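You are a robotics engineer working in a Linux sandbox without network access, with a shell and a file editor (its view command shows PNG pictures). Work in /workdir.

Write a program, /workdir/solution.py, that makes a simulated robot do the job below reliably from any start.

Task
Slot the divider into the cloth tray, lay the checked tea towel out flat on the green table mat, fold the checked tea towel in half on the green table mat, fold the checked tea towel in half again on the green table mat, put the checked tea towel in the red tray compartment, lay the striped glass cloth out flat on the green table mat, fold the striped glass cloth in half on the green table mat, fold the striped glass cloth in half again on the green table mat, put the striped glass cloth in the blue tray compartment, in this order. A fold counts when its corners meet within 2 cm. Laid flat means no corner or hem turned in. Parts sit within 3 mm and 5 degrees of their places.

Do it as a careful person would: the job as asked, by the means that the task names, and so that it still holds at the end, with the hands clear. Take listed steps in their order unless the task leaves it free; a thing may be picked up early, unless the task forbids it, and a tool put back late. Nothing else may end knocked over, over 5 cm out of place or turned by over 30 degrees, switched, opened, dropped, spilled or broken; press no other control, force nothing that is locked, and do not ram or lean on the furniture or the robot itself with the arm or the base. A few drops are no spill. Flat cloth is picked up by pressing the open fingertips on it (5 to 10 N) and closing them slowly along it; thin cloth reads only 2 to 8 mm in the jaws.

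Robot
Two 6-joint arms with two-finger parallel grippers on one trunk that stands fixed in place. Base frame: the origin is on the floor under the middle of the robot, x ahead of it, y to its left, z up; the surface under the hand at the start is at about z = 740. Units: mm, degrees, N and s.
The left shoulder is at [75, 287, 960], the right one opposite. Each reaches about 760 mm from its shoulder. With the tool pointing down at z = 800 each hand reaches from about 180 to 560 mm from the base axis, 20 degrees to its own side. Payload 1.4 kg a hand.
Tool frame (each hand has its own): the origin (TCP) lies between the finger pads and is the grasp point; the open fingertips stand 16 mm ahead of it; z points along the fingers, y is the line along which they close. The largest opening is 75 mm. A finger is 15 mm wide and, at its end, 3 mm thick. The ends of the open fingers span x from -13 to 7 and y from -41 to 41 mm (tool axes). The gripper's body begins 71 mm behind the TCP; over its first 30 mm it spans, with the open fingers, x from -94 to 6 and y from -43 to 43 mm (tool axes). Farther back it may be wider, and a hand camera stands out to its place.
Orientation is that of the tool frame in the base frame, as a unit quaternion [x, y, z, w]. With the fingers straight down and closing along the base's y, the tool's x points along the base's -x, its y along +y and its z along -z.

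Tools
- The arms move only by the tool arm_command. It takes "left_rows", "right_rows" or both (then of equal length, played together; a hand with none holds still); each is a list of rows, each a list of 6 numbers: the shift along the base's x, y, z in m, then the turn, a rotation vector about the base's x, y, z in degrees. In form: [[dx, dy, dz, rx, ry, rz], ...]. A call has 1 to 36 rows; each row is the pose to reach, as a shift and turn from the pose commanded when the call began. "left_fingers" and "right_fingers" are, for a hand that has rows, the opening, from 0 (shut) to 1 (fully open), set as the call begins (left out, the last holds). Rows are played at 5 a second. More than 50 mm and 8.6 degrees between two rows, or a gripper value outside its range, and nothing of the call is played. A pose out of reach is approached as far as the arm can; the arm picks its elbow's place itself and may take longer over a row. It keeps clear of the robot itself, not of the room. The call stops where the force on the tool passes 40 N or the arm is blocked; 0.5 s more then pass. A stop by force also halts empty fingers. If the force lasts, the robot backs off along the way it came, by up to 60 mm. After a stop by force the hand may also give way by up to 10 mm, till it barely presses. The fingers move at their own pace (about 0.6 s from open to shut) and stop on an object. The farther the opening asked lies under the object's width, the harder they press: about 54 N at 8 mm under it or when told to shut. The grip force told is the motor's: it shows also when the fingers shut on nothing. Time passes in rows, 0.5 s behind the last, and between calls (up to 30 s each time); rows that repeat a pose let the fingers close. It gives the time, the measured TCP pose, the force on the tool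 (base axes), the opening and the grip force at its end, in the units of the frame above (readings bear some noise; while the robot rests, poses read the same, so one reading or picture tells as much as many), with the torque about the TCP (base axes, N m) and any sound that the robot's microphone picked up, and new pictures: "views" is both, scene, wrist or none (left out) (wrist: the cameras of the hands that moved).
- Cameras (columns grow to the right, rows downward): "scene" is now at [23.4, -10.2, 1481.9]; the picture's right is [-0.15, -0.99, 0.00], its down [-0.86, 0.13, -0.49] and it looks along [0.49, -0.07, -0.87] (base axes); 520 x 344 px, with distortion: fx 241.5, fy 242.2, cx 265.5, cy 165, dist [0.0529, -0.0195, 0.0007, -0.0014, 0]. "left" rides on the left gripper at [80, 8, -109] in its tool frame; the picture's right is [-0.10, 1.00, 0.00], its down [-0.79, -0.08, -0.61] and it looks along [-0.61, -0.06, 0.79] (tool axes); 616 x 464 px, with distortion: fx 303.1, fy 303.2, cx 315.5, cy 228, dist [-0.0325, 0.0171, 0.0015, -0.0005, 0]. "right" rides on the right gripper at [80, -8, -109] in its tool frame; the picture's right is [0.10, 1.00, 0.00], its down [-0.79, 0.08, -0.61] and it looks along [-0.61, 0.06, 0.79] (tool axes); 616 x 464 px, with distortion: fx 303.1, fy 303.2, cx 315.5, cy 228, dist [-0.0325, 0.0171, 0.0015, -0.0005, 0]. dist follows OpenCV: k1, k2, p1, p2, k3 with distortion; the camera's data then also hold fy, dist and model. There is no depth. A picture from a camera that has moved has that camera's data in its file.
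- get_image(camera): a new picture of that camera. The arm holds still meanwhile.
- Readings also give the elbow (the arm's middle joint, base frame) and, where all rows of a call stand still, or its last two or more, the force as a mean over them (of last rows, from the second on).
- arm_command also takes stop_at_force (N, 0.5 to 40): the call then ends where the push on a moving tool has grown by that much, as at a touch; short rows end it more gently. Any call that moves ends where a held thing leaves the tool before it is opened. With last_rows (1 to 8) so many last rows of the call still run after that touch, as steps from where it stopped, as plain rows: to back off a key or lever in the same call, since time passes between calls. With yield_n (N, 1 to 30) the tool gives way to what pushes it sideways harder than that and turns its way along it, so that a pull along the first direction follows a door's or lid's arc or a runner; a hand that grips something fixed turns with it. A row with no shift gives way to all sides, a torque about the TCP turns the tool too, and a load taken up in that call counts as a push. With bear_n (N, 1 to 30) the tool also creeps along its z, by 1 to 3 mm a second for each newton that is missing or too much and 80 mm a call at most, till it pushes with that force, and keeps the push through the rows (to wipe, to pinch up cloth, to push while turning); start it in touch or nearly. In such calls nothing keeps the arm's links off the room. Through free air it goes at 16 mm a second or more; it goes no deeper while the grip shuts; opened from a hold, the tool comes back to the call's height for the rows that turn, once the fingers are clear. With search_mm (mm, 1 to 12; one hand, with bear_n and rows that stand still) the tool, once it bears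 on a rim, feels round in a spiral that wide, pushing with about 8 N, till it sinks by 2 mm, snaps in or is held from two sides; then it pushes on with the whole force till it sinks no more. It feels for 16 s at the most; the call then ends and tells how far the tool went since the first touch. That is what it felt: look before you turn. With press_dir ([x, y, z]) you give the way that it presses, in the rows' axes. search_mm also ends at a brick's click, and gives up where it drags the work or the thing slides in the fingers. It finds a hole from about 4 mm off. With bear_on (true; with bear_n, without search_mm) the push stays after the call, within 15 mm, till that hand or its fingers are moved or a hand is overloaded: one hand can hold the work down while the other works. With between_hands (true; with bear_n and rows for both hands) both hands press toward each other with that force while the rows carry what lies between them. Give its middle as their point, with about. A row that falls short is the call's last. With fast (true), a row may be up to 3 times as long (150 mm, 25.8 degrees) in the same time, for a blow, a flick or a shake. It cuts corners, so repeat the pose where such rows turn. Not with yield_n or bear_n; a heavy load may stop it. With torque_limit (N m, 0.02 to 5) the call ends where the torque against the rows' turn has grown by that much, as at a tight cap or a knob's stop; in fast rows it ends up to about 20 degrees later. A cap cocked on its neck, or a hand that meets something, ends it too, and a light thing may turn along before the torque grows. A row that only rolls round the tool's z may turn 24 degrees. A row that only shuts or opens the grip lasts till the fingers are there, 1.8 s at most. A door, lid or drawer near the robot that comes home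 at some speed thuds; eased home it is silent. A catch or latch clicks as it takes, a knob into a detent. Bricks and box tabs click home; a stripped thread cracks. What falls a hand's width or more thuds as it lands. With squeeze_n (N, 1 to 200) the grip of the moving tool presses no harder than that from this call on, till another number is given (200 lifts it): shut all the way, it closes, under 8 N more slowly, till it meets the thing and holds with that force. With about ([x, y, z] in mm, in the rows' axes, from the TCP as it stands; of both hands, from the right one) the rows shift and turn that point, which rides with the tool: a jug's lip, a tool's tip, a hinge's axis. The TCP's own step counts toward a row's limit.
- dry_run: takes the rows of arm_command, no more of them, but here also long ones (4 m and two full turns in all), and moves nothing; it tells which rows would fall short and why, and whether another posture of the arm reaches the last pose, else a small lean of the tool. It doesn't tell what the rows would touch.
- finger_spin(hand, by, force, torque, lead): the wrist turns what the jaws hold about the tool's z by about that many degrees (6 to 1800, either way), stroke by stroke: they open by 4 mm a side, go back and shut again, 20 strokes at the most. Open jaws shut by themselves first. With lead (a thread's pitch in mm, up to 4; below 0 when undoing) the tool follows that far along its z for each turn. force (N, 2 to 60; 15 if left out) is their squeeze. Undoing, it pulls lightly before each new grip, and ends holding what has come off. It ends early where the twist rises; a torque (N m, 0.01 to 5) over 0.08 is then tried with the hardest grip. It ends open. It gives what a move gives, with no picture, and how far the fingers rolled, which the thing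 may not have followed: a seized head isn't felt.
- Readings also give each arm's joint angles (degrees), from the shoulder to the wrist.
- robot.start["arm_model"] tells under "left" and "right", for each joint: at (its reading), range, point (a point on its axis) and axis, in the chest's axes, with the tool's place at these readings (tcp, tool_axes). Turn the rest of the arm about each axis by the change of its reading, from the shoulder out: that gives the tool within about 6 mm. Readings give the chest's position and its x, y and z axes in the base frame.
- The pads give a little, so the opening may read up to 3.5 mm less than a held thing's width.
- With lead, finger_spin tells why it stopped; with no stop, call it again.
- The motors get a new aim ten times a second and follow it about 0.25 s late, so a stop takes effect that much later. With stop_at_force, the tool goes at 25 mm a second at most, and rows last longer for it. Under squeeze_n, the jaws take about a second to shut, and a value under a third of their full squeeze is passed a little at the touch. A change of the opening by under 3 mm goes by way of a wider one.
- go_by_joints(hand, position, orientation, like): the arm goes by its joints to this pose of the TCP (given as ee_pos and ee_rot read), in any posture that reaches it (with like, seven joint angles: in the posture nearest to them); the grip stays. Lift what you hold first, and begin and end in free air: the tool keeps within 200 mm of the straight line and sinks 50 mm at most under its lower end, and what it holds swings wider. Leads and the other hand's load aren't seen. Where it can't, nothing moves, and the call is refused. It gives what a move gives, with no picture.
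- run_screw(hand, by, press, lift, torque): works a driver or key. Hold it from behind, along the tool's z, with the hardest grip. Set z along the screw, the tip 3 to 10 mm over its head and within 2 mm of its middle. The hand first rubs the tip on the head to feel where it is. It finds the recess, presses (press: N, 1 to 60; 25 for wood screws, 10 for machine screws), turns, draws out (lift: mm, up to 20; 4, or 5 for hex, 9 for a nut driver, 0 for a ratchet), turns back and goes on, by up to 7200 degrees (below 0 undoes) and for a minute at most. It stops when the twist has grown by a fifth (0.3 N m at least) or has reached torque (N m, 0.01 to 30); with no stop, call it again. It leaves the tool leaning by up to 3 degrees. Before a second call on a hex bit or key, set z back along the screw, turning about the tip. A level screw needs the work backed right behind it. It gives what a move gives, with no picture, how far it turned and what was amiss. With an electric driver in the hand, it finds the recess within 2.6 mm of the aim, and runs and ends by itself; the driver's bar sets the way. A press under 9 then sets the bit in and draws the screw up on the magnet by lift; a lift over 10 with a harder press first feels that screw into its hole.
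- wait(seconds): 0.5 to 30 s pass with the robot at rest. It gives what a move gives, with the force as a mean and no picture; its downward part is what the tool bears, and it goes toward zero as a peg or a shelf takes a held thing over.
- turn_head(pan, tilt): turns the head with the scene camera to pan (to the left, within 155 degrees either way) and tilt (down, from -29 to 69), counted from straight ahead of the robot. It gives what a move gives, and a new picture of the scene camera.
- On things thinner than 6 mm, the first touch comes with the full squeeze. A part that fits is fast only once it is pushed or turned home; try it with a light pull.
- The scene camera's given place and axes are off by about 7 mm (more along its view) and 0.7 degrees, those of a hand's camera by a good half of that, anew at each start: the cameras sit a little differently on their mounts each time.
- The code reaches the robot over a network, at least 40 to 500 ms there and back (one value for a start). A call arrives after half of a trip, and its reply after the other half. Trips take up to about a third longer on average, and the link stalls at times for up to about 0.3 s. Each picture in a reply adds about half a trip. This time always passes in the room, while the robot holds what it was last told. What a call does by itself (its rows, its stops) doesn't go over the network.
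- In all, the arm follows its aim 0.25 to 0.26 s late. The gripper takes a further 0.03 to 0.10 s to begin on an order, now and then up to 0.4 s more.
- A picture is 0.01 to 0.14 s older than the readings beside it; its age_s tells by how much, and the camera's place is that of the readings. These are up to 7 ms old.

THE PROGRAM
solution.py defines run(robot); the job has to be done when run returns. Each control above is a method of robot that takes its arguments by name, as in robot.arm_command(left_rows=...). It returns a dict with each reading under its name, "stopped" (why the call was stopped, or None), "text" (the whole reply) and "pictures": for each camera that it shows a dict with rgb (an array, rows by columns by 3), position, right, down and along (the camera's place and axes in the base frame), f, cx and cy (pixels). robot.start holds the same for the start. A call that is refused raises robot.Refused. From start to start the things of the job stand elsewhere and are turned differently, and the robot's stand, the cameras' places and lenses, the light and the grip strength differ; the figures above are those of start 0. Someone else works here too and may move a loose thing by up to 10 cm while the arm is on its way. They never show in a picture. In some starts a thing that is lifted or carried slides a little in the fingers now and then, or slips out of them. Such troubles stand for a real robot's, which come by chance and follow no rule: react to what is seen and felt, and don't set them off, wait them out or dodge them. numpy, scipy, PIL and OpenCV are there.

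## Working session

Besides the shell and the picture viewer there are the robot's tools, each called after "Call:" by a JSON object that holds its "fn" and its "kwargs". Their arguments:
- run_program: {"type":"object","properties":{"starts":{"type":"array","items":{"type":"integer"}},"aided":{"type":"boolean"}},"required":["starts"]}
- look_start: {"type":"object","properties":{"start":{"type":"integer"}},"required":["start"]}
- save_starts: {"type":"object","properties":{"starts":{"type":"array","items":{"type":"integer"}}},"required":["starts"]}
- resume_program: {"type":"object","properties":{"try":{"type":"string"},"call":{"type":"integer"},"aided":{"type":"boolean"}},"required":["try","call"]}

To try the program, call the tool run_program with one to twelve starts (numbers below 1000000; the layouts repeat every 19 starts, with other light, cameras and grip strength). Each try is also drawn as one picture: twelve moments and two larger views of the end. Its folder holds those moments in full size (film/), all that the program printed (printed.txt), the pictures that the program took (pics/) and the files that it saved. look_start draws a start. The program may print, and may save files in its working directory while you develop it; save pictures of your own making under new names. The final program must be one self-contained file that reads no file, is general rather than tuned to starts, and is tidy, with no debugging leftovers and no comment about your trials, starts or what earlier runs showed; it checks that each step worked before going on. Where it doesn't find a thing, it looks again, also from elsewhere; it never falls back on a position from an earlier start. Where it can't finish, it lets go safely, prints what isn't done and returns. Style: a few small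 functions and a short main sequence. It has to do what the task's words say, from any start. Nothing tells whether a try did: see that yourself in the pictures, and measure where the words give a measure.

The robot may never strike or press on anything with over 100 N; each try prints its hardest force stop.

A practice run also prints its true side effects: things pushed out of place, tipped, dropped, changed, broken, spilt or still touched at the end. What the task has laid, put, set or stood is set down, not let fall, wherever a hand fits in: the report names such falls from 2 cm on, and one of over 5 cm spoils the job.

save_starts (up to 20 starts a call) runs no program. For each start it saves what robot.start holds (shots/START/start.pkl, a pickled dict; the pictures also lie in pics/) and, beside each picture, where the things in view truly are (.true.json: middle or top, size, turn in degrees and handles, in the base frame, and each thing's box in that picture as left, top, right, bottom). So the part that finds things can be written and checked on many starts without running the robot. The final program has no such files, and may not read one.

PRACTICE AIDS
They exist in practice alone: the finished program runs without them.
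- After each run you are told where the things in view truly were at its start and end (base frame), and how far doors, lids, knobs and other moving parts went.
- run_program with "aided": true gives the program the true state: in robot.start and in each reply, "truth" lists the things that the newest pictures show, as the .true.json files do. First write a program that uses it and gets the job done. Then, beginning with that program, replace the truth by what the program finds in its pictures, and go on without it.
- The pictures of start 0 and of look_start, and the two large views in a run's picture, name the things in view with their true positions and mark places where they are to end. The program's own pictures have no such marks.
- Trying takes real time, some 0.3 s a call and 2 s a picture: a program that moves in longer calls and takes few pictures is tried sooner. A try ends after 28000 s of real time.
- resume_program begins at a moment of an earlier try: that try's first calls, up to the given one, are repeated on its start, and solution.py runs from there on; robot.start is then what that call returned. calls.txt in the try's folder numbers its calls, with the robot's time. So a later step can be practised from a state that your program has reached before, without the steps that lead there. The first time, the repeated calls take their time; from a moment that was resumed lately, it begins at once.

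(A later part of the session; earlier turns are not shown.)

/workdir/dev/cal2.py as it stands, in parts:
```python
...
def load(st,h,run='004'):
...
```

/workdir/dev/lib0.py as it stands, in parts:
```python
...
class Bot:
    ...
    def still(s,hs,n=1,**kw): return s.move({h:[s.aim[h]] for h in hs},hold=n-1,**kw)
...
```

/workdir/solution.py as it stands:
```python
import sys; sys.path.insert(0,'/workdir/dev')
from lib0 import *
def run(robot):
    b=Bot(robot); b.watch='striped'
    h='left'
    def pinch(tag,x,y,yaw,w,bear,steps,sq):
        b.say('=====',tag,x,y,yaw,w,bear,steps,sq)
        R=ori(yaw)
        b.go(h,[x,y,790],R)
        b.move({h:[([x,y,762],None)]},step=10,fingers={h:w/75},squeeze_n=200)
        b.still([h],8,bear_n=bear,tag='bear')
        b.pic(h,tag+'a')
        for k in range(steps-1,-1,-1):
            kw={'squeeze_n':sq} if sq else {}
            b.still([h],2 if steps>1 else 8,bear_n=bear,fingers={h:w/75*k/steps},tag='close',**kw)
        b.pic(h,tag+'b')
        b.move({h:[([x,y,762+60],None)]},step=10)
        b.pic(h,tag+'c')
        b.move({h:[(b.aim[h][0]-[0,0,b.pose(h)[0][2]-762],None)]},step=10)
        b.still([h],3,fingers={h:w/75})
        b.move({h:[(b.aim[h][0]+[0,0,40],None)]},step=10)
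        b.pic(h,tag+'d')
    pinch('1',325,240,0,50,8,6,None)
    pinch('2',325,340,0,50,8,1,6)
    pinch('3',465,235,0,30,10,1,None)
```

```bash
cd /workdir; cat > dev/p1_core.py <<'E'
import cv2
import numpy as np
from scipy import ndimage as ndi
from scipy.optimize import least_squares
from scipy.spatial.transform import Rotation

# Lengths are mm and angles degrees. The frame is the base frame as the head camera sees the mat in it.
TABLE_Z, MAT_Z = 740.0, 741.0
MAT_SIZE = (560.0, 440.0)
TIP = 16.0                                          # fingertips ahead of the TCP
TIP_EDGES = np.array([[7.2, -39, 16], [7.2, 39, 16]])  # what a hand camera sees as the open fingers' points
JOINT_STIFFNESS = np.array([80.0, 80, 80, 10, 10, 10])  # N m per radian
UP = np.array([0.0, 0.0, 1.0])


class Trouble(Exception):
    """A step that could not be done."""


# ---------------------------------------------------------------- geometry

def turn(vector):
    """Rotation matrix of a rotation vector in degrees."""
    return cv2.Rodrigues(np.radians(np.asarray(vector, float)))[0]


def turn_vector(matrix):
    return Rotation.from_matrix(matrix).as_rotvec(degrees=True)


def unit(vector):
    return np.asarray(vector, float) / (np.linalg.norm(vector) + 1e-9)


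def heading(vector):
    return float(np.degrees(np.arctan2(vector[1], vector[0])))


def towards(angle):
    return np.array([np.cos(np.radians(angle)), np.sin(np.radians(angle))])


def left_of(vector):
    return np.array([-vector[1], vector[0]])


def wrap(angle, period=360.0):
    return (angle + period / 2) % period - period / 2


def at(xy, z):
    return np.array([xy[0], xy[1], z], float)


def facing(yaw, lean=0.0):
    """Fingers down and closing across `yaw`, their tips swung towards `yaw` by `lean`."""
    return turn([0, 0, yaw]) @ turn([0, -lean, 0]) @ np.diag([-1.0, 1.0, -1.0])


def rectangle(centre, yaw, size):
    """Corners, anticlockwise from the far right one."""
    along, across = towards(yaw) * size[0] / 2, towards(yaw + 90) * size[1] / 2
    return np.array([centre[:2] + a * along + b * across for a, b in ((1, -1), (1, 1), (-1, 1), (-1, -1))])


# ---------------------------------------------------------------- pictures

class View:
    """A picture with its camera."""

    def __init__(self, picture):
        self.rgb = np.asarray(picture["rgb"])
        self.place = np.array(picture["position"], float)
        self.axes = Rotation.from_matrix(np.array([picture[k] for k in ("right", "down", "along")]).T).as_matrix()
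        self.lens = np.array([[picture["f"], 0, picture["cx"]],
                              [0, picture.get("fy", picture["f"]), picture["cy"]], [0, 0, 1.0]])
        self.dist = np.array(picture.get("dist", np.zeros(5)), float)

    def rays(self, pixels):
        flat = cv2.undistortPoints(np.asarray(pixels, float).reshape(-1, 1, 2), self.lens, self.dist).reshape(-1, 2)
        return np.c_[flat, np.ones(len(flat))]

    def ground(self, pixels, z):
        """Where the pixels' rays meet the level z."""
        rays = self.rays(pixels) @ self.axes.T
        return (self.place + rays * ((z - self.place[2]) / np.minimum(rays[:, 2:], -1e-3)))[:, :2]

    def pixels(self, points):
        local = (np.asarray(points, float).reshape(-1, 3) - self.place) @ self.axes
        x, y = np.clip(local[:, :2] / np.maximum(local[:, 2:], 1.0), -1.6, 1.6).T
        k1, k2, p1, p2, k3 = self.dist
        r2 = x * x + y * y
        radial = 1 + r2 * (k1 + r2 * (k2 + r2 * k3))
        bent = np.c_[x * radial + 2 * p1 * x * y + p2 * (r2 + 2 * x * x), y * radial + p1 * (r2 + 2 * y * y) + 2 * p2 * x * y]
        return bent * np.diag(self.lens)[:2] + self.lens[:2, 2]


def remounted(place, axes, shift):
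    """A camera pose moved by six numbers in its own axes."""
    return place + axes @ shift[:3], axes @ turn(shift[3:6])


def blobs(mask, least):
    labels, count = ndi.label(mask)
    return np.isin(labels, 1 + np.flatnonzero(np.bincount(labels.ravel(), minlength=count + 1)[1:] >= least))


def is_green(rgb):
    r, g, b = cv2.GaussianBlur(rgb.astype(np.float32), (0, 0), 0.7).transpose(2, 0, 1)
    return (g - (r + b) / 2 > 0.11 * ((r + g + b) / 3 + 15)) & (g > 1.04 * r) & (g > 1.04 * b)


def outline(rgb, mask, reach=4.0):
    """The mask's border to a fraction of a pixel, its outward normals, and the colours inside and outside."""
    gy, gx = np.gradient(cv2.GaussianBlur(mask.astype(np.float32), (0, 0), 2.0))
    v, u = np.nonzero(mask & ~ndi.binary_erosion(mask, border_value=1))
    normals = -np.c_[gx[v, u], gy[v, u]]
    normals /= np.linalg.norm(normals, axis=1, keepdims=True) + 1e-9
    steps = np.arange(-reach + 0.5, reach + 0.6, 0.5)
    line = np.c_[u, v][:, None] + normals[:, None] * steps[:, None]
    colours = np.stack([ndi.map_coordinates(rgb[..., c].astype(np.float32), [line[..., 1], line[..., 0]], order=1)
                        for c in range(3)], -1)
    inner, outer = colours[:, :3].mean(1), colours[:, -3:].mean(1)
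    change = inner - outer
    share = ((colours - outer[:, None]) * change[:, None]).sum(2) / ((change ** 2).sum(1, keepdims=True) + 1e-6)
    points = np.c_[u, v] + normals * (steps[0] - 0.25 + 0.5 * np.clip(share, 0, 1).sum(1))[:, None]
    keep = (line.min((1, 2)) > 1) & (line.max(1) < np.array(mask.shape[::-1]) - 2).all(1)
    return points[keep], normals[keep], inner[keep], outer[keep]


def straight_run(points, tolerance):
    """Which of the points lie on their best line."""
    pairs = np.random.default_rng(0).integers(len(points), size=(120, 2))
    steps = points[pairs[:, 1]] - points[pairs[:, 0]]
    lengths = np.linalg.norm(steps, axis=1, keepdims=True)
    normals = steps[:, ::-1] * [-1, 1] / (lengths + 1e-12)
    near = (np.abs(((points - points[pairs[:, :1]]) * normals[:, None]).sum(2)) < tolerance) & (lengths > 0)
    return near[near.sum(1).argmax()]


def side_lines(view, points, normals, z, yaw, least=40):
    """Sorts border pixels to the sides of a level rectangle; gives (side, ray) for two points of each side."""
    if len(points) < least:
        return []
    ground = view.ground(points, z)
    outward = (view.ground(points + normals[:, ::-1] * [1, -1], z) - ground)[:, ::-1] * [1, -1]
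    outward *= np.sign((outward * (view.ground(points + normals, z) - ground)).sum(1, keepdims=True))
    sides = np.round((np.degrees(np.arctan2(outward[:, 1], outward[:, 0])) - yaw) / 90).astype(int) % 4
    found = []
    for side in range(4):
        flat = view.rays(points)[sides == side, :2]
        if len(flat) >= least and len(flat := flat[straight_run(flat, 0.8 / view.lens[0, 0])]) >= least:
            _, spread, axes = np.linalg.svd(flat - flat.mean(0), full_matrices=False)
            found += [(side, np.r_[flat.mean(0) + end * axes[0] * spread[0] / len(flat) ** 0.5, 1]) for end in (-1, 1)]
    return found


def line_errors(place, axes, lines, corners, z):
    """How far, in about pixels, the sighted sides lie from those of a level rectangle."""
    if not lines:
        return np.zeros(0)
    sides, rays = np.array([side for side, _ in lines]), np.array([ray for _, ray in lines])
    corners = np.c_[corners, np.full(4, z)] - place
    planes = np.cross(corners[sides], corners[(sides + 1) % 4]) @ axes
    return 300 * (planes * rays).sum(1) / np.hypot(planes[:, 0], planes[:, 1])


def mat_lines(view, yaw):
    points, normals, inner, outer = outline(view.rgb, blobs(ndi.binary_opening(is_green(view.rgb), iterations=2), 600))
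    table = (outer.min(1) > 0.9 * inner[:, 1]) & (np.ptp(outer, axis=1) < 0.33 * outer.max(1))
    return side_lines(view, points[table], normals[table], MAT_Z, yaw)


def finger_points(rgb, guesses):
    """The points of the two dark fingers near the guessed pixels."""
    found = []
    for u, v in guesses.astype(int):
        patch = cv2.resize(rgb[v - 35:v + 35, u - 35:u + 35, 1].astype(np.float32), None, fx=4, fy=4,
                           interpolation=cv2.INTER_CUBIC)
        labels, _ = ndi.label(patch < (np.percentile(patch, 4) + np.median(patch)) / 2)
        if not labels[-1].any():
            return None
        rows, columns = np.nonzero(labels == np.bincount(labels[-1][labels[-1] > 0]).argmax())
        point = rows < rows.min() + 12
        found.append([u - 35.4 + columns[point].mean() / 4, v - 37.4 + rows[point].mean() / 4])
    return np.array(found)


# ---------------------------------------------------------------- arms

class Arm:
    """Kinematics of one arm, and the gap between its readings and where it truly is."""

    JOINTS = [0, 1, 3, 4, 5, 6]
    # Joint offsets, sag of joints 2 to 4, shift of the foot, shift and turn of the camera: expected value and spread.
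    USUAL = np.array([0, 0, 0, 0, 0, 0, 0.04, 0.08, 0.25, 0, 0, 0, 0, 0, 0, 0, 0, 0])
    SPREAD = np.array([1, 1, 1, 3, 2.5, 3.5, 0.02, 0.04, 0.15, 14, 12, 4, 4, 4, 8, 0.4, 0.4, 0.4])

    def __init__(self, side, start):
        model, chest = start["arm_model"][side], np.array(start["chest position"])
        self.side, self.sign = side, 1 if side == "left" else -1
        self.zero, self.limits = np.array(model["at"])[self.JOINTS], np.array(model["range"])[self.JOINTS]
        self.axes = np.array([unit(model["axis"][j]) for j in self.JOINTS])
        self.points, self.tcp = np.array(model["point"])[self.JOINTS] + chest, model["tcp"] + chest
        self.tool = Rotation.from_matrix(np.array(model["tool_axes"]).T).as_matrix()
        self.errors = self.USUAL.copy()
        self.read(start)
        self.told = self.reading       # the commanded pose, in the readings' terms
        self.aim = self.pose           # the true pose that it stands for
        camera = View(start["pictures"][side])
        self.mount = self.reading[1].T @ (camera.place - self.reading[0]), self.reading[1].T @ camera.axes

    def read(self, reply):
        self.reading = (np.array(reply[self.side + "_ee_pos"], float),
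                        Rotation.from_quat(reply[self.side + "_ee_rot"]).as_matrix())
        self.joints = np.array(reply[self.side + "_joint angles"], float)[self.JOINTS]
        self.force, self.width = np.array(reply[self.side + "_contact_force"]), reply[self.side + "_width"]

    def chain(self, joints):
        """Tool place and axes, and each joint's point and axis."""
        axes, shift, points, pins = np.eye(3), np.zeros(3), [], []
        for point, axis, angle in zip(self.points, self.axes, joints - self.zero):
            points.append(axes @ point + shift)
            pins.append(axes @ axis)
            step = turn(axis * angle)
            shift, axes = shift + axes @ (point - step @ point), axes @ step
        return axes @ self.tcp + shift, axes @ self.tool, np.array(points), np.array(pins)

    def bearing(self, place):
        return heading(place[:2] - self.points[0, :2])

    def solve(self, place, axes):
        """Joint angles for a pose, and whether they reach it with room to spare."""
        joints = np.array([self.bearing(place) * self.axes[0, 2], 30, 80, 50, 90, 0])
        joints[5] = wrap(heading(axes[:, 1]) - 90 - self.bearing(place)) * np.sign(self.chain(joints)[3][5, 2])
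        for _ in range(25):
            here, tool, points, pins = self.chain(joints)
            miss = np.r_[place - here, 200 * cv2.Rodrigues(axes @ tool.T)[0].ravel()]
            if np.linalg.norm(miss) < 0.2:
                return joints, joints[2] > 22
            slopes = np.vstack([np.cross(pins, here - points).T, 200 * pins.T])
            step = np.degrees(np.linalg.solve(slopes.T @ slopes + 25 * np.eye(6), slopes.T @ miss))
            joints = np.clip(joints + step * min(1, 25 / np.abs(step).max()), self.limits[:, 0] + 3, self.limits[:, 1] - 3)
        return joints, False

    def gap(self, joints, errors=None):
        """The turn and shift that take read places to true ones in this posture."""
        errors = self.errors if errors is None else errors
        place, axes, points, pins = self.chain(joints)
        weights = [(1.5, (points[1] + points[2]) / 2), (1.0, (points[2] + points[3]) / 2),
                   (0.5, points[4]), (0.4, points[5]), (0.6, points[5] + 40 * axes[:, 2])]
        bent = joints + errors[:6]
        for j in (1, 2, 3):
            moment = sum(mass * (centre - points[j]) for mass, centre in weights[j - 1:])
            bent[j] += errors[5 + j] * 0.00981 * (pins[j, 1] * moment[0] - pins[j, 0] * moment[1])
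        true_place, true_axes, _, _ = self.chain(bent)
        rotation = true_axes @ axes.T
        return rotation, true_place + errors[9:12] - rotation @ place

    @property
    def pose(self):
        """Where the tool truly is."""
        rotation, shift = self.gap(self.joints)
        return rotation @ self.reading[0] + shift, rotation @ self.reading[1]

    def command(self, place, axes, push=0.0):
        """The pose to tell for a true pose; `push` (N) preloads the soft joints straight down."""
        told = place, axes
        for _ in range(2):
            joints, reached = self.solve(*told)
            rotation, shift = self.gap(joints)
            told = rotation.T @ (place - shift), rotation.T @ axes
        if push:
            here, tool, points, pins = self.chain(joints)
            torques = np.cross(pins, here - points) @ (-push * UP) / 1000
            there, sprung, _, _ = self.chain(joints + np.degrees(torques / JOINT_STIFFNESS))
            told = told[0] + there - here, sprung @ tool.T @ told[1]
        return told

    def reaches(self, place, axes):
        return self.solve(*self.command(place, axes))[1]

    def camera(self, view, joints, errors=None):
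        rotation, shift = self.gap(joints, errors)
        errors = self.errors if errors is None else errors
        return remounted(rotation @ view.place + shift, rotation @ view.axes, errors[12:])

    def calibrate(self, sightings, mat):
        """Fits the errors to (view, joints, mat lines) sightings and to the fingers in them; gives the misfit."""
        view = sightings[0][0]
        local = (TIP_EDGES - self.mount[0]) @ self.mount[1]
        steady = np.percentile([s[0].rgb for s in sightings], 75, axis=0)
        seen = finger_points(steady, view.pixels(view.place + local @ view.axes.T))
        if seen is None:
            return np.inf

        def misfit(scaled):
            errors = self.USUAL + scaled * self.SPREAD
            tips = (local - errors[12:15]) @ turn(errors[15:])
            return np.concatenate([line_errors(*self.camera(v, q, errors), lines, mat, MAT_Z) for v, q, lines in sightings]
                                  + [600 * (tips / tips[:, 2:] - view.rays(seen))[:, :2].ravel(), scaled])

        fit = least_squares(misfit, least_squares(misfit, np.zeros(18), max_nfev=8).x, loss="soft_l1", f_scale=2, max_nfev=12)
        self.errors = self.USUAL + fit.x * self.SPREAD
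        return np.median(np.abs(fit.fun[:-22]))


class Rig:
    """The robot with its calibration: takes and gives true poses."""

    def __init__(self, robot):
        self.robot = robot
        self.left, self.right = self.arms = Arm("left", robot.start), Arm("right", robot.start)
        self.head_shift = np.zeros(6)
        self.mat = None

    def take(self, reply):
        for arm in self.arms:
            arm.read(reply)
        return reply

    def look(self, arm=None):
        """A new picture from a hand, or from the head."""
        name = arm.side if arm else "scene"
        view = View(self.robot.get_image(camera=name)["pictures"][name])
        view.place, view.axes = arm.camera(view, arm.joints) if arm else remounted(view.place, view.axes, self.head_shift)
        DBG.view(self, name, view)  #DBG
        return view

    def move(self, paths, speed=200.0, hold=0, fingers=None, **options):
        """Plays {arm: [(place, axes[, push]), ...]} together. Gives None, or why the robot stopped."""
        legs = {arm: [arm.told] + [arm.command(*pose) for pose in path] for arm, path in paths.items()}
        rows = {arm: [] for arm in paths}
        for k in range(1, max(map(len, legs.values()))):
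            spans = {arm: (leg[min(k, len(leg)) - 1], leg[min(k, len(leg) - 1)]) for arm, leg in legs.items()}
            count = 1 + int(max(max(np.linalg.norm(b[0] - a[0]) / min(speed / 5, 48),
                                    np.linalg.norm(turn_vector(b[1] @ a[1].T)) / 8) for a, b in spans.values()))
            for arm, (a, b) in spans.items():
                swing = turn_vector(b[1] @ a[1].T)
                rows[arm] += [(a[0] + (b[0] - a[0]) * s, turn(swing * s) @ a[1]) for s in np.arange(1, count + 1) / count]
        rows = {arm: poses + [legs[arm][-1]] * hold for arm, poses in rows.items()}
        for first in range(0, max(map(len, rows.values())), 36):
            call = {arm.side + "_fingers": float(np.clip(mm / 75, 0, 1)) for arm, mm in (fingers or {}).items()}
            for arm, poses in rows.items():
                call[arm.side + "_rows"] = [np.r_[(p - arm.told[0]) / 1000, turn_vector(a @ arm.told[1].T)].tolist()
                                            for p, a in poses[first:first + 36]]
            reply = self.take(self.robot.arm_command(**call, **options))
            for arm, poses in rows.items():
                arm.told = arm.reading if reply["stopped"] else poses[first:first + 36][-1]
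                arm.aim = arm.pose if reply["stopped"] else paths[arm][-1][:2] if paths[arm] else arm.aim
            DBG.moved(self, paths, reply)  #DBG
            if reply["stopped"]:
                return reply["stopped"]
        return None

    def grip(self, fingers, squeeze=200, rows=1):
        """Sets {arm: opening} with the hands standing still."""
        return self.move({arm: [] for arm in fingers}, hold=rows, fingers=fingers, squeeze_n=squeeze)

    def jump(self, arm, place, axes):
        """Goes through free air by the joints, which also renews the commanded pose."""
        told = arm.command(place, axes)
        try:
            reply = self.take(self.robot.go_by_joints(hand=arm.side, position=told[0].tolist(),
                                                      orientation=Rotation.from_matrix(told[1]).as_quat().tolist()))
        except self.robot.Refused:
            return self.move({arm: [(place, axes)]})
        arm.told, arm.aim = (arm.reading, arm.pose) if reply["stopped"] else (told, (place, axes))
        DBG.moved(self, [arm], reply)  #DBG
        return reply["stopped"]

    def park(self, arms=None, wide=False):
        """Takes the hands up and aside, out of the head's view of the mat (wide: of the whole table)."""
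        paths = {}
        for arm in arms or self.arms:
            bearing = arm.sign * (55 if wide else 12)
            place = at(arm.points[0, :2] + 270 * towards(bearing), 960)
            rise = arm.aim[0] + UP * max(0.0, 850 - arm.aim[0][2])
            paths[arm] = [(rise, arm.aim[1]), (place, facing(bearing))]
        return self.move(paths, speed=240, hold=1)


def find_mat(rig):
    """Finds the mat, and corrects the head camera's pose by it."""
    for pan, tilt in ((0, 58), (-8, 54), (8, 62)):
        view = View(rig.take(rig.robot.turn_head(pan=pan, tilt=tilt))["pictures"]["scene"])
        rows, columns = np.nonzero(blobs(ndi.binary_opening(is_green(view.rgb), iterations=2), 3000))
        if len(rows) == 0:
            continue
        centre, _, angle = cv2.minAreaRect(view.ground(np.c_[columns, rows], MAT_Z).astype(np.float32))
        lines = mat_lines(view, wrap(angle, 90))
        if len(lines) < 8:
            continue

        def misfit(x):
            seen = line_errors(*remounted(view.place, view.axes, x[3:]), lines, rectangle(x, x[2], MAT_SIZE), MAT_Z)
            return np.r_[seen / 0.3, x[3:] / [7, 7, 14, 0.7, 0.7, 0.7]]

        fit = least_squares(misfit, np.r_[centre, wrap(angle, 90), np.zeros(6)])
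        DBG.say("mat", fit.x, fit.fun[:8])  #DBG
        if np.abs(fit.fun).max() < 6:
            rig.mat_centre, rig.mat_yaw, rig.head_shift = fit.x[:2], fit.x[2], fit.x[3:]
            rig.mat = rectangle(rig.mat_centre, rig.mat_yaw, MAT_SIZE)
            return
    raise Trouble("the green mat is not to be seen")


def calibrate(rig, arm):
    """Looks at the mat's edges from several poses to learn where the hand truly is."""
    poses = [(-320, 90, 930, -15, 0), (-290, -10, 900, -60, 0), (-250, 170, 860, -45, 0), (-240, -60, 840, 10, 0),
             (-130, 130, 870, -95, 0), (-40, 160, 850, -20, 22), (-70, 20, 880, -55, 30), (-250, 120, 1040, -30, 20)]
    sightings = []
    for attempt in range(2):
        for ahead, aside, z, yaw, lean in poses:
            place = rig.mat_centre + ahead * towards(rig.mat_yaw) + arm.sign * aside * towards(rig.mat_yaw + 90)
            rig.jump(arm, at(place, z + 25 * attempt), facing(rig.mat_yaw + arm.sign * yaw, lean))
            rig.take(rig.robot.wait(seconds=0.5))
            view = View(rig.robot.get_image(camera=arm.side)["pictures"][arm.side])
            sightings.append((view, arm.joints, mat_lines(view, rig.mat_yaw)))
        misfit = arm.calibrate(sightings, rig.mat)
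        arm.aim = arm.pose
        DBG.say("cal", arm.side, misfit, arm.errors, [len(s[2]) // 2 for s in sightings])  #DBG
        DBG.keep("cal_" + arm.side, sightings)  #DBG
        if misfit < 2.5 and sum(len(s[2]) for s in sightings) >= 24:
            return
    raise Trouble(f"the {arm.side} hand cannot tell its place from the mat")
E
cat > dev/dbg.py <<'E'
import pickle, sys, os, time, cv2, numpy as np
np.set_printoptions(precision=1,suppress=True,linewidth=200)
class Proxy:
    def __init__(s,robot,d): s._r=robot; s._d=d; s.start=robot.start; s.Refused=robot.Refused
    def __getattr__(s,n):
        f=getattr(s._r,n)
        def g(**k):
            s._d.n+=1
            r=f(**k)
            if 't' in r: s._d.t=r['t']
            if r.get('truth'): s._d.truth.update({t['name']:t for t in r['truth']})
            return r
        return g
class Dbg:
    def __init__(s): s.n=0; s.t=0; s.truth={}; s.f=None; s.t0=time.time(); s.k=0
    def wrap(s,robot):
        s.f=open('log.txt','w'); s.truth.update({t['name']:t for t in robot.start.get('truth',[])}); return Proxy(robot,s)
    def say(s,*a):
        print(f'[{s.n} {s.t:.0f}s]',*[np.round(x,2) if isinstance(x,float) else x for x in a],file=s.f or sys.stdout,flush=True)
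    def keep(s,name,o):
        if s.f: pickle.dump(o,open(f'k_{name}.pkl','wb'))
    def img(s,name,rgb):
        if s.f: cv2.imwrite(f'x_{s.n:03d}_{name}.png',np.ascontiguousarray(rgb[...,::-1]))
        else: s.last=rgb
    def moved(s,rig,arms,reply):
        who=sys._getframe(2).f_code.co_name
        if who in('grip','park','jump'): who=sys._getframe(3).f_code.co_name+'.'+who
        s.say('  .',who,*[f"|{a.side[0]} {a.pose[0]} e{a.pose[0]-a.aim[0]} F{a.force} w{a.width}" for a in arms],reply['stopped'] or '')
        extra=[l for l in reply['text'].split('\n') if not l.startswith(('left_','right_','chest','head','t:')) and 'joints allow' not in l]
        if extra: s.say('    !',extra)
    def view(s,rig,name,view):
        if not s.f: return
        pickle.dump(dict(view.__dict__,truth=dict(s.truth),mat=rig.mat),open(f'v_{s.n:03d}_{name}.pkl','wb')); s.img(name,view.rgb)
        c=[f"{n[:7]} {np.array(t['corners']).astype(int).tolist()} top {t['top_z']}" for n,t in s.truth.items() if 'corners' in t and n[:7] in getattr(s,'watch','checked striped')]
        if c: s.say('  pic',name,*c)
    def mark(s,rig,name,**more):
        rig.take(rig.robot.wait(seconds=.5))
        st=dict(arms=[dict(a.__dict__) for a in rig.arms],rig={k:v for k,v in rig.__dict__.items() if k not in('robot','arms','left','right')},n=s.n,more=more,t=s.t)
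        pickle.dump(st,open(f'm_{name}.pkl','wb')); s.say('MARK',name,'call',s.n,f'real {time.time()-s.t0:.0f}')
    def resume(s,robot,G,run,name):
        st=pickle.load(open(f'/workdir/runs/{run}/m_{name}.pkl','rb'))
        rig=G['Rig'].__new__(G['Rig']); rig.robot=s.wrap(robot); rig.__dict__.update(st['rig']); s.n=st['n']; s.t=st['t']
        assert abs(robot.start['t']-st['t'])<.06,(robot.start['t'],st['t'])
        rig.arms=tuple(G['Arm'].__new__(G['Arm']) for _ in range(2))
        for a,d in zip(rig.arms,st['arms']): a.__dict__.update(d)
        rig.left,rig.right=rig.arms; s.more=st['more']
        return rig
DBG=Dbg()
E
cat > dev/build.py <<'E'
import sys,glob,re
parts=sorted(glob.glob('/workdir/dev/p[0-9]_*.py'))
if sys.argv[1]=='final':
    s='\n\n'.join(open(p).read() for p in parts)
    s=''.join(l for l in s.splitlines(True) if '#DBG' not in l)
    open('/workdir/solution.py','w').write(s)
else:
    s='\n\n'.join(open(p).read() for p in parts)
    s="import sys; sys.path.insert(0,'/workdir/dev')\nfrom dbg import DBG\n"+s
    open('/workdir/dev/full.py','w').write(s)
    if sys.argv[1]!='lib':
        if sys.argv[1]!='dev': s+='\n\n'+open(sys.argv[1]).read()
        open('/workdir/solution.py','w').write(s)
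E
cat > dev/e1.py <<'E'
def run(robot):
    rig=Rig(DBG.wrap(robot)); L,R=rig.arms; DBG.watch='checked'
    rig.park(wide=True); find_mat(rig)
    for a in rig.arms: calibrate(rig,a); rig.park([a])
    DBG.mark(rig,'cal')
    for a,xy,yaw,lean in((L,(330,100),0,0),(L,(460,100),-90,0),(L,(600,100),0,28),(R,(330,-160),0,0),(R,(460,-160),90,0),(R,(600,-160),0,25)):
        ax=facing(yaw,lean); p=at(xy,MAT_Z)-ax[:,2]*TIP
        DBG.say('reach',a.reaches(p,ax))
        rig.move({a:[(p+UP*40,ax),(p+UP*8,ax)]},fingers={a:50},hold=2)
        for f in(4,8,12): rig.move({a:[(p,ax,f)]},speed=50,hold=3); DBG.say('   rot',turn_vector(a.pose[1]@ax.T))
        rig.move({a:[(p+UP*40,ax)]},hold=2)
        if lean: rig.park([a])
E
python3 dev/build.py dev/e1.py
```

```text
(no output)
```

Call:
{"fn": "run_program", "kwargs": {"starts": [0,1,2,3], "aided": true}}

```text
start 0: the program crashed; ended at 29 s after 26 calls; force stops 0; side effects: none; picture: runs/008_start0/film.png
truly, at the start (base frame, mm): cloth tray middle [504.0, -421.0, 760.0], turned -90.0 degrees; tray divider middle [436.0, -261.0, 766.0], turned 0.0 degrees; checked tea towel middle [607.0, 301.0, 754.0]; green table mat top [575.0, -30.0, 741.0], turned -90.0 degrees; red tray compartment top [602.0, -421.0, 746.0], turned -90.0 degrees; striped glass cloth middle [398.0, 305.0, 750.0]; blue tray compartment top [406.0, -421.0, 746.0], turned -90.0 degrees
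truly, at the end (base frame, mm): cloth tray middle [504.0, -421.0, 760.0], turned -90.0 degrees; tray divider middle [436.0, -261.0, 766.0], turned 0.0 degrees; checked tea towel middle [607.0, 301.0, 754.0]; green table mat top [575.0, -30.0, 741.0], turned -90.0 degrees; red tray compartment top [602.0, -421.0, 746.0], turned -90.0 degrees; striped glass cloth middle [398.0, 305.0, 750.0]; blue tray compartment top [406.0, -421.0, 746.0], turned -90.0 degrees; lemon curd jar middle [385.0, -660.0, 766.0], turned -90.0 degrees; plum jam jar middle [375.0, -755.0, 766.0], turned -90.0 degrees; shortbread box middle [505.0, -660.0, 756.0], turned 3.0 degrees; fudge box middle [490.0, -750.0, 755.0], turned -4.0 degrees
Traceback (most recent call last):
  File "solution.py", line 434, in run
    for a in rig.arms: calibrate(rig,a); rig.park([a])
                       ~~~~~~~~~^^^^^^^
  File "solution.py", line 425, in calibrate
    DBG.keep("cal_" + arm.side, sightings)  #DBG
    ~~~~~~~~^^^^^^^^^^^^^^^^^^^^^^^^^^^^^^
  File "/workdir/dev/dbg.py", line 21, in keep
    if s.f: pickle.dump(o,open(f'k_{name}.pkl','wb'))
            ~~~~~~~~~~~^^^^^^^^^^^^^^^^^^^^^^^^^^^^^^
_pickle.PicklingError: Can't pickle <class '<run_path>.View'>: import of module '<run_path>' failed

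start 1: the program crashed; ended at 36 s after 26 calls; force stops 0; side effects: none; picture: runs/008_start1/film.png
truly, at the start (base frame, mm): cloth tray middle [502.0, -422.0, 760.0], turned -91.0 degrees; tray divider middle [465.0, -266.0, 766.0], turned -3.0 degrees; checked tea towel middle [607.0, 301.0, 754.0]; green table mat top [575.0, -30.0, 741.0], turned -90.0 degrees; red tray compartment top [600.0, -423.0, 746.0], turned -91.0 degrees; striped glass cloth middle [398.0, 305.0, 750.0]; blue tray compartment top [404.0, -420.0, 746.0], turned -91.0 degrees
truly, at the end (base frame, mm): cloth tray middle [502.0, -422.0, 760.0], turned -91.0 degrees; tray divider middle [465.0, -266.0, 766.0], turned -3.0 degrees; checked tea towel middle [607.0, 301.0, 754.0]; green table mat top [575.0, -30.0, 741.0], turned -90.0 degrees; red tray compartment top [600.0, -423.0, 746.0], turned -91.0 degrees; striped glass cloth middle [398.0, 305.0, 750.0]; blue tray compartment top [404.0, -420.0, 746.0], turned -91.0 degrees; lemon curd jar middle [385.0, -660.0, 766.0], turned -90.0 degrees; plum jam jar middle [375.0, -755.0, 766.0], turned -90.0 degrees; shortbread box middle [505.0, -660.0, 756.0], turned 3.0 degrees; fudge box middle [490.0, -750.0, 755.0], turned -4.0 degrees
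Traceback (most recent call last):
  File "solution.py", line 434, in run
    for a in rig.arms: calibrate(rig,a); rig.park([a])
                       ~~~~~~~~~^^^^^^^
  File "solution.py", line 425, in calibrate
    DBG.keep("cal_" + arm.side, sightings)  #DBG
    ~~~~~~~~^^^^^^^^^^^^^^^^^^^^^^^^^^^^^^
  File "/workdir/dev/dbg.py", line 21, in keep
    if s.f: pickle.dump(o,open(f'k_{name}.pkl','wb'))
            ~~~~~~~~~~~^^^^^^^^^^^^^^^^^^^^^^^^^^^^^^
_pickle.PicklingError: Can't pickle <class '<run_path>.View'>: import of module '<run_path>' failed

start 2: the program crashed; ended at 28 s after 26 calls; force stops 0; side effects: none; picture: runs/008_start2/film.png
truly, at the start (base frame, mm): cloth tray middle [505.0, -430.0, 760.0], turned -90.0 degrees; tray divider middle [456.0, -264.0, 766.0], turned 2.0 degrees; checked tea towel middle [607.0, 301.0, 754.0]; green table mat top [575.0, -30.0, 741.0], turned -90.0 degrees; red tray compartment top [603.0, -430.0, 746.0], turned -90.0 degrees; striped glass cloth middle [398.0, 305.0, 750.0]; blue tray compartment top [407.0, -430.0, 746.0], turned -90.0 degrees; lemon curd jar middle [385.0, -660.0, 766.0], turned -90.0 degrees; plum jam jar middle [375.0, -755.0, 766.0], turned -90.0 degrees; shortbread box middle [505.0, -660.0, 756.0], turned 3.0 degrees; fudge box middle [490.0, -750.0, 755.0], turned -4.0 degrees
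truly, at the end (base frame, mm): cloth tray middle [505.0, -430.0, 760.0], turned -90.0 degrees; tray divider middle [456.0, -264.0, 766.0], turned 2.0 degrees; checked tea towel middle [607.0, 301.0, 754.0]; green table mat top [575.0, -30.0, 741.0], turned -90.0 degrees; red tray compartment top [603.0, -430.0, 746.0], turned -90.0 degrees; striped glass cloth middle [398.0, 305.0, 750.0]; blue tray compartment top [407.0, -430.0, 746.0], turned -90.0 degrees; lemon curd jar middle [385.0, -660.0, 766.0], turned -90.0 degrees; plum jam jar middle [375.0, -755.0, 766.0], turned -90.0 degrees; shortbread box middle [505.0, -660.0, 756.0], turned 3.0 degrees; fudge box middle [490.0, -750.0, 755.0], turned -4.0 degrees
Traceback (most recent call last):
  File "solution.py", line 434, in run
    for a in rig.arms: calibrate(rig,a); rig.park([a])
                       ~~~~~~~~~^^^^^^^
  File "solution.py", line 425, in calibrate
    DBG.keep("cal_" + arm.side, sightings)  #DBG
    ~~~~~~~~^^^^^^^^^^^^^^^^^^^^^^^^^^^^^^
  File "/workdir/dev/dbg.py", line 21, in keep
    if s.f: pickle.dump(o,open(f'k_{name}.pkl','wb'))
            ~~~~~~~~~~~^^^^^^^^^^^^^^^^^^^^^^^^^^^^^^
_pickle.PicklingError: Can't pickle <class '<run_path>.View'>: import of module '<run_path>' failed

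start 3: the program crashed; ended at 36 s after 26 calls; force stops 0; side effects: none; picture: runs/008_start3/film.png
truly, at the start (base frame, mm): cloth tray middle [505.0, -430.0, 760.0], turned -90.0 degrees; tray divider middle [501.0, -266.0, 766.0], turned -2.0 degrees; checked tea towel middle [607.0, 301.0, 754.0]; green table mat top [575.0, -30.0, 741.0], turned -90.0 degrees; red tray compartment top [603.0, -430.0, 746.0], turned -90.0 degrees; striped glass cloth middle [398.0, 305.0, 750.0]; blue tray compartment top [407.0, -430.0, 746.0], turned -90.0 degrees; lemon curd jar middle [385.0, -660.0, 766.0], turned -90.0 degrees; plum jam jar middle [375.0, -755.0, 766.0], turned -90.0 degrees; shortbread box middle [505.0, -660.0, 756.0], turned 3.0 degrees; fudge box middle [490.0, -750.0, 755.0], turned -4.0 degrees
truly, at the end (base frame, mm): cloth tray middle [505.0, -430.0, 760.0], turned -90.0 degrees; tray divider middle [501.0, -266.0, 766.0], turned -2.0 degrees; checked tea towel middle [607.0, 301.0, 754.0]; green table mat top [575.0, -30.0, 741.0], turned -90.0 degrees; red tray compartment top [603.0, -430.0, 746.0], turned -90.0 degrees; striped glass cloth middle [398.0, 305.0, 750.0]; blue tray compartment top [407.0, -430.0, 746.0], turned -90.0 degrees; lemon curd jar middle [385.0, -660.0, 766.0], turned -90.0 degrees; plum jam jar middle [375.0, -755.0, 766.0], turned -90.0 degrees; shortbread box middle [505.0, -660.0, 756.0], turned 3.0 degrees; fudge box middle [490.0, -750.0, 755.0], turned -4.0 degrees
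Traceback (most recent call last):
  File "solution.py", line 434, in run
    for a in rig.arms: calibrate(rig,a); rig.park([a])
                       ~~~~~~~~~^^^^^^^
  File "solution.py", line 425, in calibrate
    DBG.keep("cal_" + arm.side, sightings)  #DBG
    ~~~~~~~~^^^^^^^^^^^^^^^^^^^^^^^^^^^^^^
  File "/workdir/dev/dbg.py", line 21, in keep
    if s.f: pickle.dump(o,open(f'k_{name}.pkl','wb'))
            ~~~~~~~~~~~^^^^^^^^^^^^^^^^^^^^^^^^^^^^^^
_pickle.PicklingError: Can't pickle <class '<run_path>.View'>: import of module '<run_path>' failed
```

```bash
cd /workdir; sed -i 's/DBG.keep("cal_" + arm.side, sightings)/DBG.keep("cal_" + arm.side, [(v.__dict__, q, l) for v, q, l in sightings])/' dev/p1_core.py; python3 dev/build.py dev/e1.py; grep -h -E "mat|cal " runs/008*/log.txt | grep -v "  \."
```

```text
[2 4s] mat [581.4 -28.4   0.2   0.    1.3   8.1  -0.3   0.1  -0. ] [ 0.1  0.1 -0.3  0.2  0.1 -0.  -0.4  0.3]
[26 29s] cal left 0.44 [ 0.1 -0.6 -0.4 -0.1  1.8 -1.2  0.   0.1  0.2  4.8 -4.3  0.3  1.3  0.3  4.7 -0.2  0.6 -0. ] [3, 2, 3, 2, 3, 3, 2, 4]
[2 5s] mat [574.8 -32.6   0.4   0.   -0.4  -2.3   0.4  -0.1   0.1] [-0.   0.2 -0.5  0.3 -0.   0.1 -0.4  0.2]
[26 35s] cal left 0.29 [ -0.2  -0.6  -0.9  -2.1   2.1  -1.    0.    0.1   0.2 -14.7 -12.   -0.6   0.1   0.2  -2.3  -0.2   0.1   0.1] [3, 3, 3, 2, 2, 3, 2, 4]
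[2 4s] mat [574.8 -19.3   0.9  -0.    0.3   1.7   0.3   0.2  -0.1] [-0.1 -0.   0.1 -0.   0.2 -0.2 -0.1  0.2]
[26 28s] cal left 0.48 [ -0.2  -0.8  -0.4  -2.8   1.5  -0.8   0.    0.1   0.1 -17.7   1.9  -0.4  -1.7  -3.1   7.2  -0.4   0.4   0.2] [3, 2, 3, 2, 3, 3, 2, 4]
[2 5s] mat [569.2 -32.7  -0.3   0.    0.4   2.6   0.4   0.5  -0.3] [ 0.3 -0.4  0.   0.  -0.1  0.1 -0.2  0.2]
[26 35s] cal left 0.26 [  0.7  -0.8  -0.5  -0.6   1.7   0.3   0.    0.1   0.2  -8.1  -2.   -1.7   0.1  -1.4 -11.1  -0.6   0.1   0.1] [3, 3, 3, 3, 3, 3, 2, 4]
```

Call:
{"fn": "run_program", "kwargs": {"starts": [1,2], "aided": true}}

```text
start 1: the program ran to its end; ended at 152 s after 85 calls; force stops 0; side effects: none; picture: runs/009_start1/film.png
truly, at the start (base frame, mm): cloth tray middle [502.0, -422.0, 760.0], turned -91.0 degrees; tray divider middle [465.0, -266.0, 766.0], turned -3.0 degrees; checked tea towel middle [607.0, 301.0, 754.0]; green table mat top [575.0, -30.0, 741.0], turned -90.0 degrees; red tray compartment top [600.0, -423.0, 746.0], turned -91.0 degrees; striped glass cloth middle [398.0, 305.0, 750.0]; blue tray compartment top [404.0, -420.0, 746.0], turned -91.0 degrees
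truly, at the end (base frame, mm): cloth tray middle [502.0, -422.0, 760.0], turned -91.0 degrees; tray divider middle [465.0, -266.0, 766.0], turned -3.0 degrees; checked tea towel middle [607.0, 301.0, 754.0]; green table mat top [575.0, -30.0, 741.0], turned -90.0 degrees; red tray compartment top [600.0, -423.0, 746.0], turned -91.0 degrees; striped glass cloth middle [398.0, 305.0, 750.0]; blue tray compartment top [404.0, -420.0, 746.0], turned -91.0 degrees; lemon curd jar middle [385.0, -660.0, 766.0], turned -90.0 degrees; shortbread box middle [505.0, -660.0, 756.0], turned 3.0 degrees

start 2: the program ran to its end; ended at 129 s after 85 calls; force stops 0; side effects: none; picture: runs/009_start2/film.png
truly, at the start (base frame, mm): cloth tray middle [505.0, -430.0, 760.0], turned -90.0 degrees; tray divider middle [456.0, -264.0, 766.0], turned 2.0 degrees; checked tea towel middle [607.0, 301.0, 754.0]; green table mat top [575.0, -30.0, 741.0], turned -90.0 degrees; red tray compartment top [603.0, -430.0, 746.0], turned -90.0 degrees; striped glass cloth middle [398.0, 305.0, 750.0]; blue tray compartment top [407.0, -430.0, 746.0], turned -90.0 degrees; lemon curd jar middle [385.0, -660.0, 766.0], turned -90.0 degrees; plum jam jar middle [375.0, -755.0, 766.0], turned -90.0 degrees; shortbread box middle [505.0, -660.0, 756.0], turned 3.0 degrees; fudge box middle [490.0, -750.0, 755.0], turned -4.0 degrees
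truly, at the end (base frame, mm): cloth tray middle [505.0, -430.0, 760.0], turned -90.0 degrees; tray divider middle [456.0, -264.0, 766.0], turned 2.0 degrees; checked tea towel middle [607.0, 301.0, 754.0]; green table mat top [575.0, -30.0, 741.0], turned -90.0 degrees; red tray compartment top [603.0, -430.0, 746.0], turned -90.0 degrees; striped glass cloth middle [398.0, 305.0, 750.0]; blue tray compartment top [407.0, -430.0, 746.0], turned -90.0 degrees; lemon curd jar middle [385.0, -660.0, 766.0], turned -90.0 degrees; shortbread box middle [505.0, -660.0, 756.0], turned 3.0 degrees; plum jam jar middle [375.0, -755.0, 766.0], turned -90.0 degrees
```

```bash
cd /workdir; grep -h -E "mat|cal " runs/009*/log.txt | grep -v "  \."; sed -n '/MARK/,$p' runs/009_start2/log.txt | cut -c1-110 | paste - - | cut -c1-200
```

```text
[2 5s] mat [575.7 -35.    0.4  -0.   -0.3  -1.8   0.4   0.   -0. ] [-0.1  0.  -0.1  0.1 -0.1  0.1 -0.2  0.2]
[26 35s] cal left 0.27 [ -0.2  -0.6  -1.   -2.2   2.1  -1.    0.    0.1   0.2 -14.4 -14.   -0.5   0.2   0.3  -2.2  -0.2   0.1   0.1] [3, 3, 3, 2, 2, 3, 2, 4]
[51 70s] cal right 0.32 [  0.7  -0.8  -0.1   1.8   1.    5.8   0.    0.1   0.3  12.3 -12.8  -2.4  -1.1   0.2   2.2  -0.   -0.   -0.1] [3, 3, 2, 2, 3, 3, 2, 4]
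[53 76s] MARK cal call 53 real 79
[2 4s] mat [574.6 -18.9   0.9   0.    0.2   1.4   0.3   0.2  -0.1] [-0.   0.  -0.1  0.1  0.2 -0.2 -0.3  0.2]
[26 28s] cal left 0.47 [ -0.2  -0.8  -0.5  -2.7   1.5  -0.8   0.    0.1   0.1 -18.    2.4  -0.5  -1.8  -3.2   7.3  -0.4   0.4   0.2] [3, 2, 3, 2, 3, 3, 2, 4]
[51 56s] cal right 0.61 [ 0.7 -0.2 -0.7  5.3 -0.4 -1.3  0.   0.1  0.3 27.4  1.7 -6.2  5.6 -0.2 -3.7 -0.5 -0.8  0.2] [2, 3, 3, 2, 3, 3, 2, 4]
[53 62s] MARK cal call 53 real 68
[53 62s] MARK cal call 53 real 68	[53 62s] reach True
[54 64s]   . run |l [331.7  98.6 766.8] e[ 1.7 -1.4  1.8] F[-1.1 -0.1  0.6] w50.2 	[55 66s]   . run |l [331.9  99.6 757.7] e[ 1.9 -0.4  0.7] F[-0.3 -1.2  3.9] w50.2 
[55 66s]    rot [-0.  -0.2 -0. ]	[56 68s]   . run |l [332.1  99.8 757.6] e[ 2.1 -0.2  0.6] F[ 0.1 -0.1  8.1] w50.2 
[56 68s]    rot [ 0.1 -0.3  0.1]	[57 69s]   . run |l [332.5 100.3 757.5] e[2.5 0.3 0.5] F[ 1.3 -1.7 11.8] w49.8 
[57 69s]    rot [ 0.2 -0.7  0.2]	[58 71s]   . run |l [330.4 100.  797.3] e[ 0.4 -0.   0.3] F[-0.6  0.9 -0.1] w49.7 
[58 71s] reach True	[59 74s]   . run |l [459.7 100.  766.4] e[-0.3 -0.   1.4] F[-8.4  6.4  1.8] w49.7 
[60 76s]   . run |l [458.8  99.6 757.7] e[-1.2 -0.4  0.7] F[-1.3  0.7  4.7] w49.7 	[60 76s]    rot [-0.2  0.2  0.1]
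[61 78s]   . run |l [458.4  99.  757.6] e[-1.6 -1.   0.6] F[ 0.5 -0.2  8.9] w49.7 	[61 78s]    rot [-0.2  0.4 -0.1]
[62 80s]   . run |l [458.2  99.4 757.3] e[-1.8 -0.6  0.3] F[ 2.7 -1.3 12.4] w49.7 	[62 80s]    rot [-0.3  0.4 -0.1]
[63 81s]   . run |l [458.  101.6 793.3] e[-2.   1.6 -3.7] F[-4.9  3.1 -1.5] w49.7 	[63 81s] reach True
[64 85s]   . run |l [592.   99.5 765. ] e[-0.5 -0.5  1.9] F[-3.4  0.6  0.2] w49.7 	[65 87s]   . run |l [588.6 100.9 757.8] e[-3.9  0.9  2.7] F[-2.2  0.5  5. ] w49.7 
[65 87s]    rot [ 0.2  0.7 -0.3]	[66 89s]   . run |l [587.8 101.2 757.1] e[-4.7  1.2  2. ] F[-0.6 -0.6  9.1] w49.7 
[66 89s]    rot [ 0.3  0.8 -0.4]	[67 91s]   . run |l [587.  100.9 756.4] e[-5.5  0.9  1.3] F[-0.1 -0.6 12.6] w49.7 
[67 91s]    rot [ 0.4  1.2 -0.5]	[68 93s]   . run |l [589.3 100.7 783.5] e[ -3.2   0.7 -11.6] F[ 4.8 -1.8 -1.1] w49.7 
[69 96s]   . run.park |l [322.3 356.3 958.3] e[-1.7  0.3 -1.7] F[3.6 0.5 0.5] w49.7 	[69 96s] reach True
[70 98s]   . run |r [ 331.9 -159.8  766.1] e[1.9 0.2 1.1] F[-0.7 -1.5  0. ] w50.2 	[71 100s]   . run |r [ 328.1 -162.   756.1] e[-1.9 -2.  -0.9] F[-0.7 -0.8  2.6] w50.2 
[71 100s]    rot [-0.5  0.2 -0. ]	[72 102s]   . run |r [ 328.1 -162.   755.2] e[-1.9 -2.  -1.8] F[-0.8 -0.7  7.3] w49.9 
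[72 102s]    rot [-0.5  0.4 -0. ]	[73 103s]   . run |r [ 328.1 -162.4  754.7] e[-1.9 -2.4 -2.3] F[ 0.4 -0.9  9.7] w49.9 
[73 103s]    rot [-0.5  0.2 -0. ]	[74 104s]   . run |r [ 329.  -161.1  795. ] e[-1.  -1.1 -2. ] F[-0.2  0.7  0.3] w49.9 
[74 104s] reach True	[75 108s]   . run |r [ 461.  -158.8  767. ] e[1.  1.2 2. ] F[ 0.1 -0.3  0.3] w49.9 
[76 110s]   . run |r [ 454.7 -159.9  754.6] e[-5.3  0.1 -2.4] F[-0.5  0.1  3.6] w50.2 	[76 110s]    rot [ 0.1  0.9 -0. ]
[77 112s]   . run |r [ 454.1 -159.8  753.8] e[-5.9  0.2 -3.2] F[-0.8 -0.8  6.6] w50.2 	[77 112s]    rot [ 0.4  1.  -0. ]
[78 114s]   . run |r [ 453.7 -159.3  752.6] e[-6.3  0.7 -4.4] F[-1.   0.6  9.8] w50.2 	[78 114s]    rot [ 0.5  1.  -0. ]
[79 115s]   . run |r [ 459.8 -159.5  794.6] e[-0.2  0.5 -2.4] F[-0.8  0.1 -0.7] w50.2 	[79 115s] reach True
[80 119s]   . run |r [ 592.5 -158.5  766. ] e[-0.7  1.5  2.5] F[0.4 0.8 0.8] w50.2 	[81 121s]   . run |r [ 585.6 -159.9  754. ] e[-7.7  0.1 -1.5] F[-0.5 -0.5  4.7] w50.2 
[81 121s]    rot [-0.1  1.5  0.3]	[82 123s]   . run |r [ 585.2 -159.9  752.3] e[-8.   0.1 -3.2] F[0.8 1.5 7.5] w50.2 
[82 123s]    rot [0.2 1.8 0.1]	[83 125s]   . run |r [ 584.7 -159.9  750.8] e[-8.6  0.1 -4.7] F[ 1.   0.9 12.4] w50.2 
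[83 125s]    rot [0.2 2.  0.1]	[84 126s]   . run |r [ 592.6 -159.7  790.4] e[-0.7  0.3 -5.1] F[ 0.3  0.3 -0.4] w50.2 
[85 129s]   . run.park |r [ 325.  -355.8  959.6] e[ 1.   0.4 -0.4] F[ 0.9 -0.9 -0.1] w50.2 	
```

```bash
cd /workdir; cat > dev/exp.py <<'E'
def tool_for(arm, xy, yaw, z=MAT_Z, least=0):
    for lean in range(least, 50, 4):
        ax=facing(yaw,lean)
        if arm.reaches(at(xy,z+45)-ax[:,2]*TIP,ax): return ax
    raise Trouble('reach')
def tip(xy,z,ax,push=0): return (at(xy,z)-ax[:,2]*TIP,ax,push)
def pinch(rig,spots,w=50,f=8,z=MAT_Z,sq=6):
    rig.move({a:[tip(xy,max(z+70,a.aim[0][2]-60),ax),tip(xy,z+25,ax)] for a,(xy,ax) in spots.items()},fingers={a:w for a in spots},squeeze_n=200)
    rig.move({a:[tip(xy,z,ax,f)] for a,(xy,ax) in spots.items()},speed=70,hold=1)
    rig.grip({a:0 for a in spots},squeeze=sq,rows=6)
    rig.grip({a:0 for a in spots},squeeze=50,rows=1)
def topview(view,z=MAT_Z,res=1.5,box=(250,880,-300,450)):
    X,Y=np.meshgrid(np.arange(box[1],box[0],-res),np.arange(box[3],box[2],-res),indexing='ij')
    uv=view.pixels(np.c_[X.ravel(),Y.ravel(),np.full(X.size,z)]).reshape(*X.shape,2).astype(np.float32)
    im=cv2.remap(view.rgb,uv[...,0],uv[...,1],cv2.INTER_CUBIC)
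    for x in range(300,box[1],100):
        for y in range(-300,box[3],100):
            u,v=int((box[3]-y)/res),int((box[1]-x)/res); cv2.drawMarker(im,(u,v),(0,0,0),0,5)
            if y==-200: cv2.putText(im,str(x),(u+4,v),0,.35,(0,0,0))
            if x==800: cv2.putText(im,str(y),(u+4,v-8),0,.35,(0,0,0))
    return im
def shot(rig,name='top'): DBG.img(name,topview(rig.look()))
E
cat > dev/e2.py <<'E'
exec(open('/workdir/dev/exp.py').read())
def run(robot):
    rig=DBG.resume(robot,globals(),'009_start1','cal'); L,R=rig.arms; DBG.watch='checked'
    xy=np.array([533,208.]); ax=tool_for(L,xy,0)
    pinch(rig,{L:(xy,ax)}); rig.look(L)
    a2=tool_for(L,(480,-20),-25); a3=tool_for(L,(370,-160),-45)
    rig.move({L:[tip(xy,765,ax),tip((480,-20),760,a2)]},speed=120); shot(rig)
    rig.move({L:[tip((370,-160),760,a3),tip((370,-160),744,a3)]},speed=120); 
    rig.grip({L:50}); rig.park([L]); shot(rig)
    DBG.mark(rig,'kite')
    rig.move({L:[(at((300,0),1000),facing(-10))]},hold=2); rig.look(L)
E
python3 dev/build.py dev/e2.py
```

```text
(no output)
```

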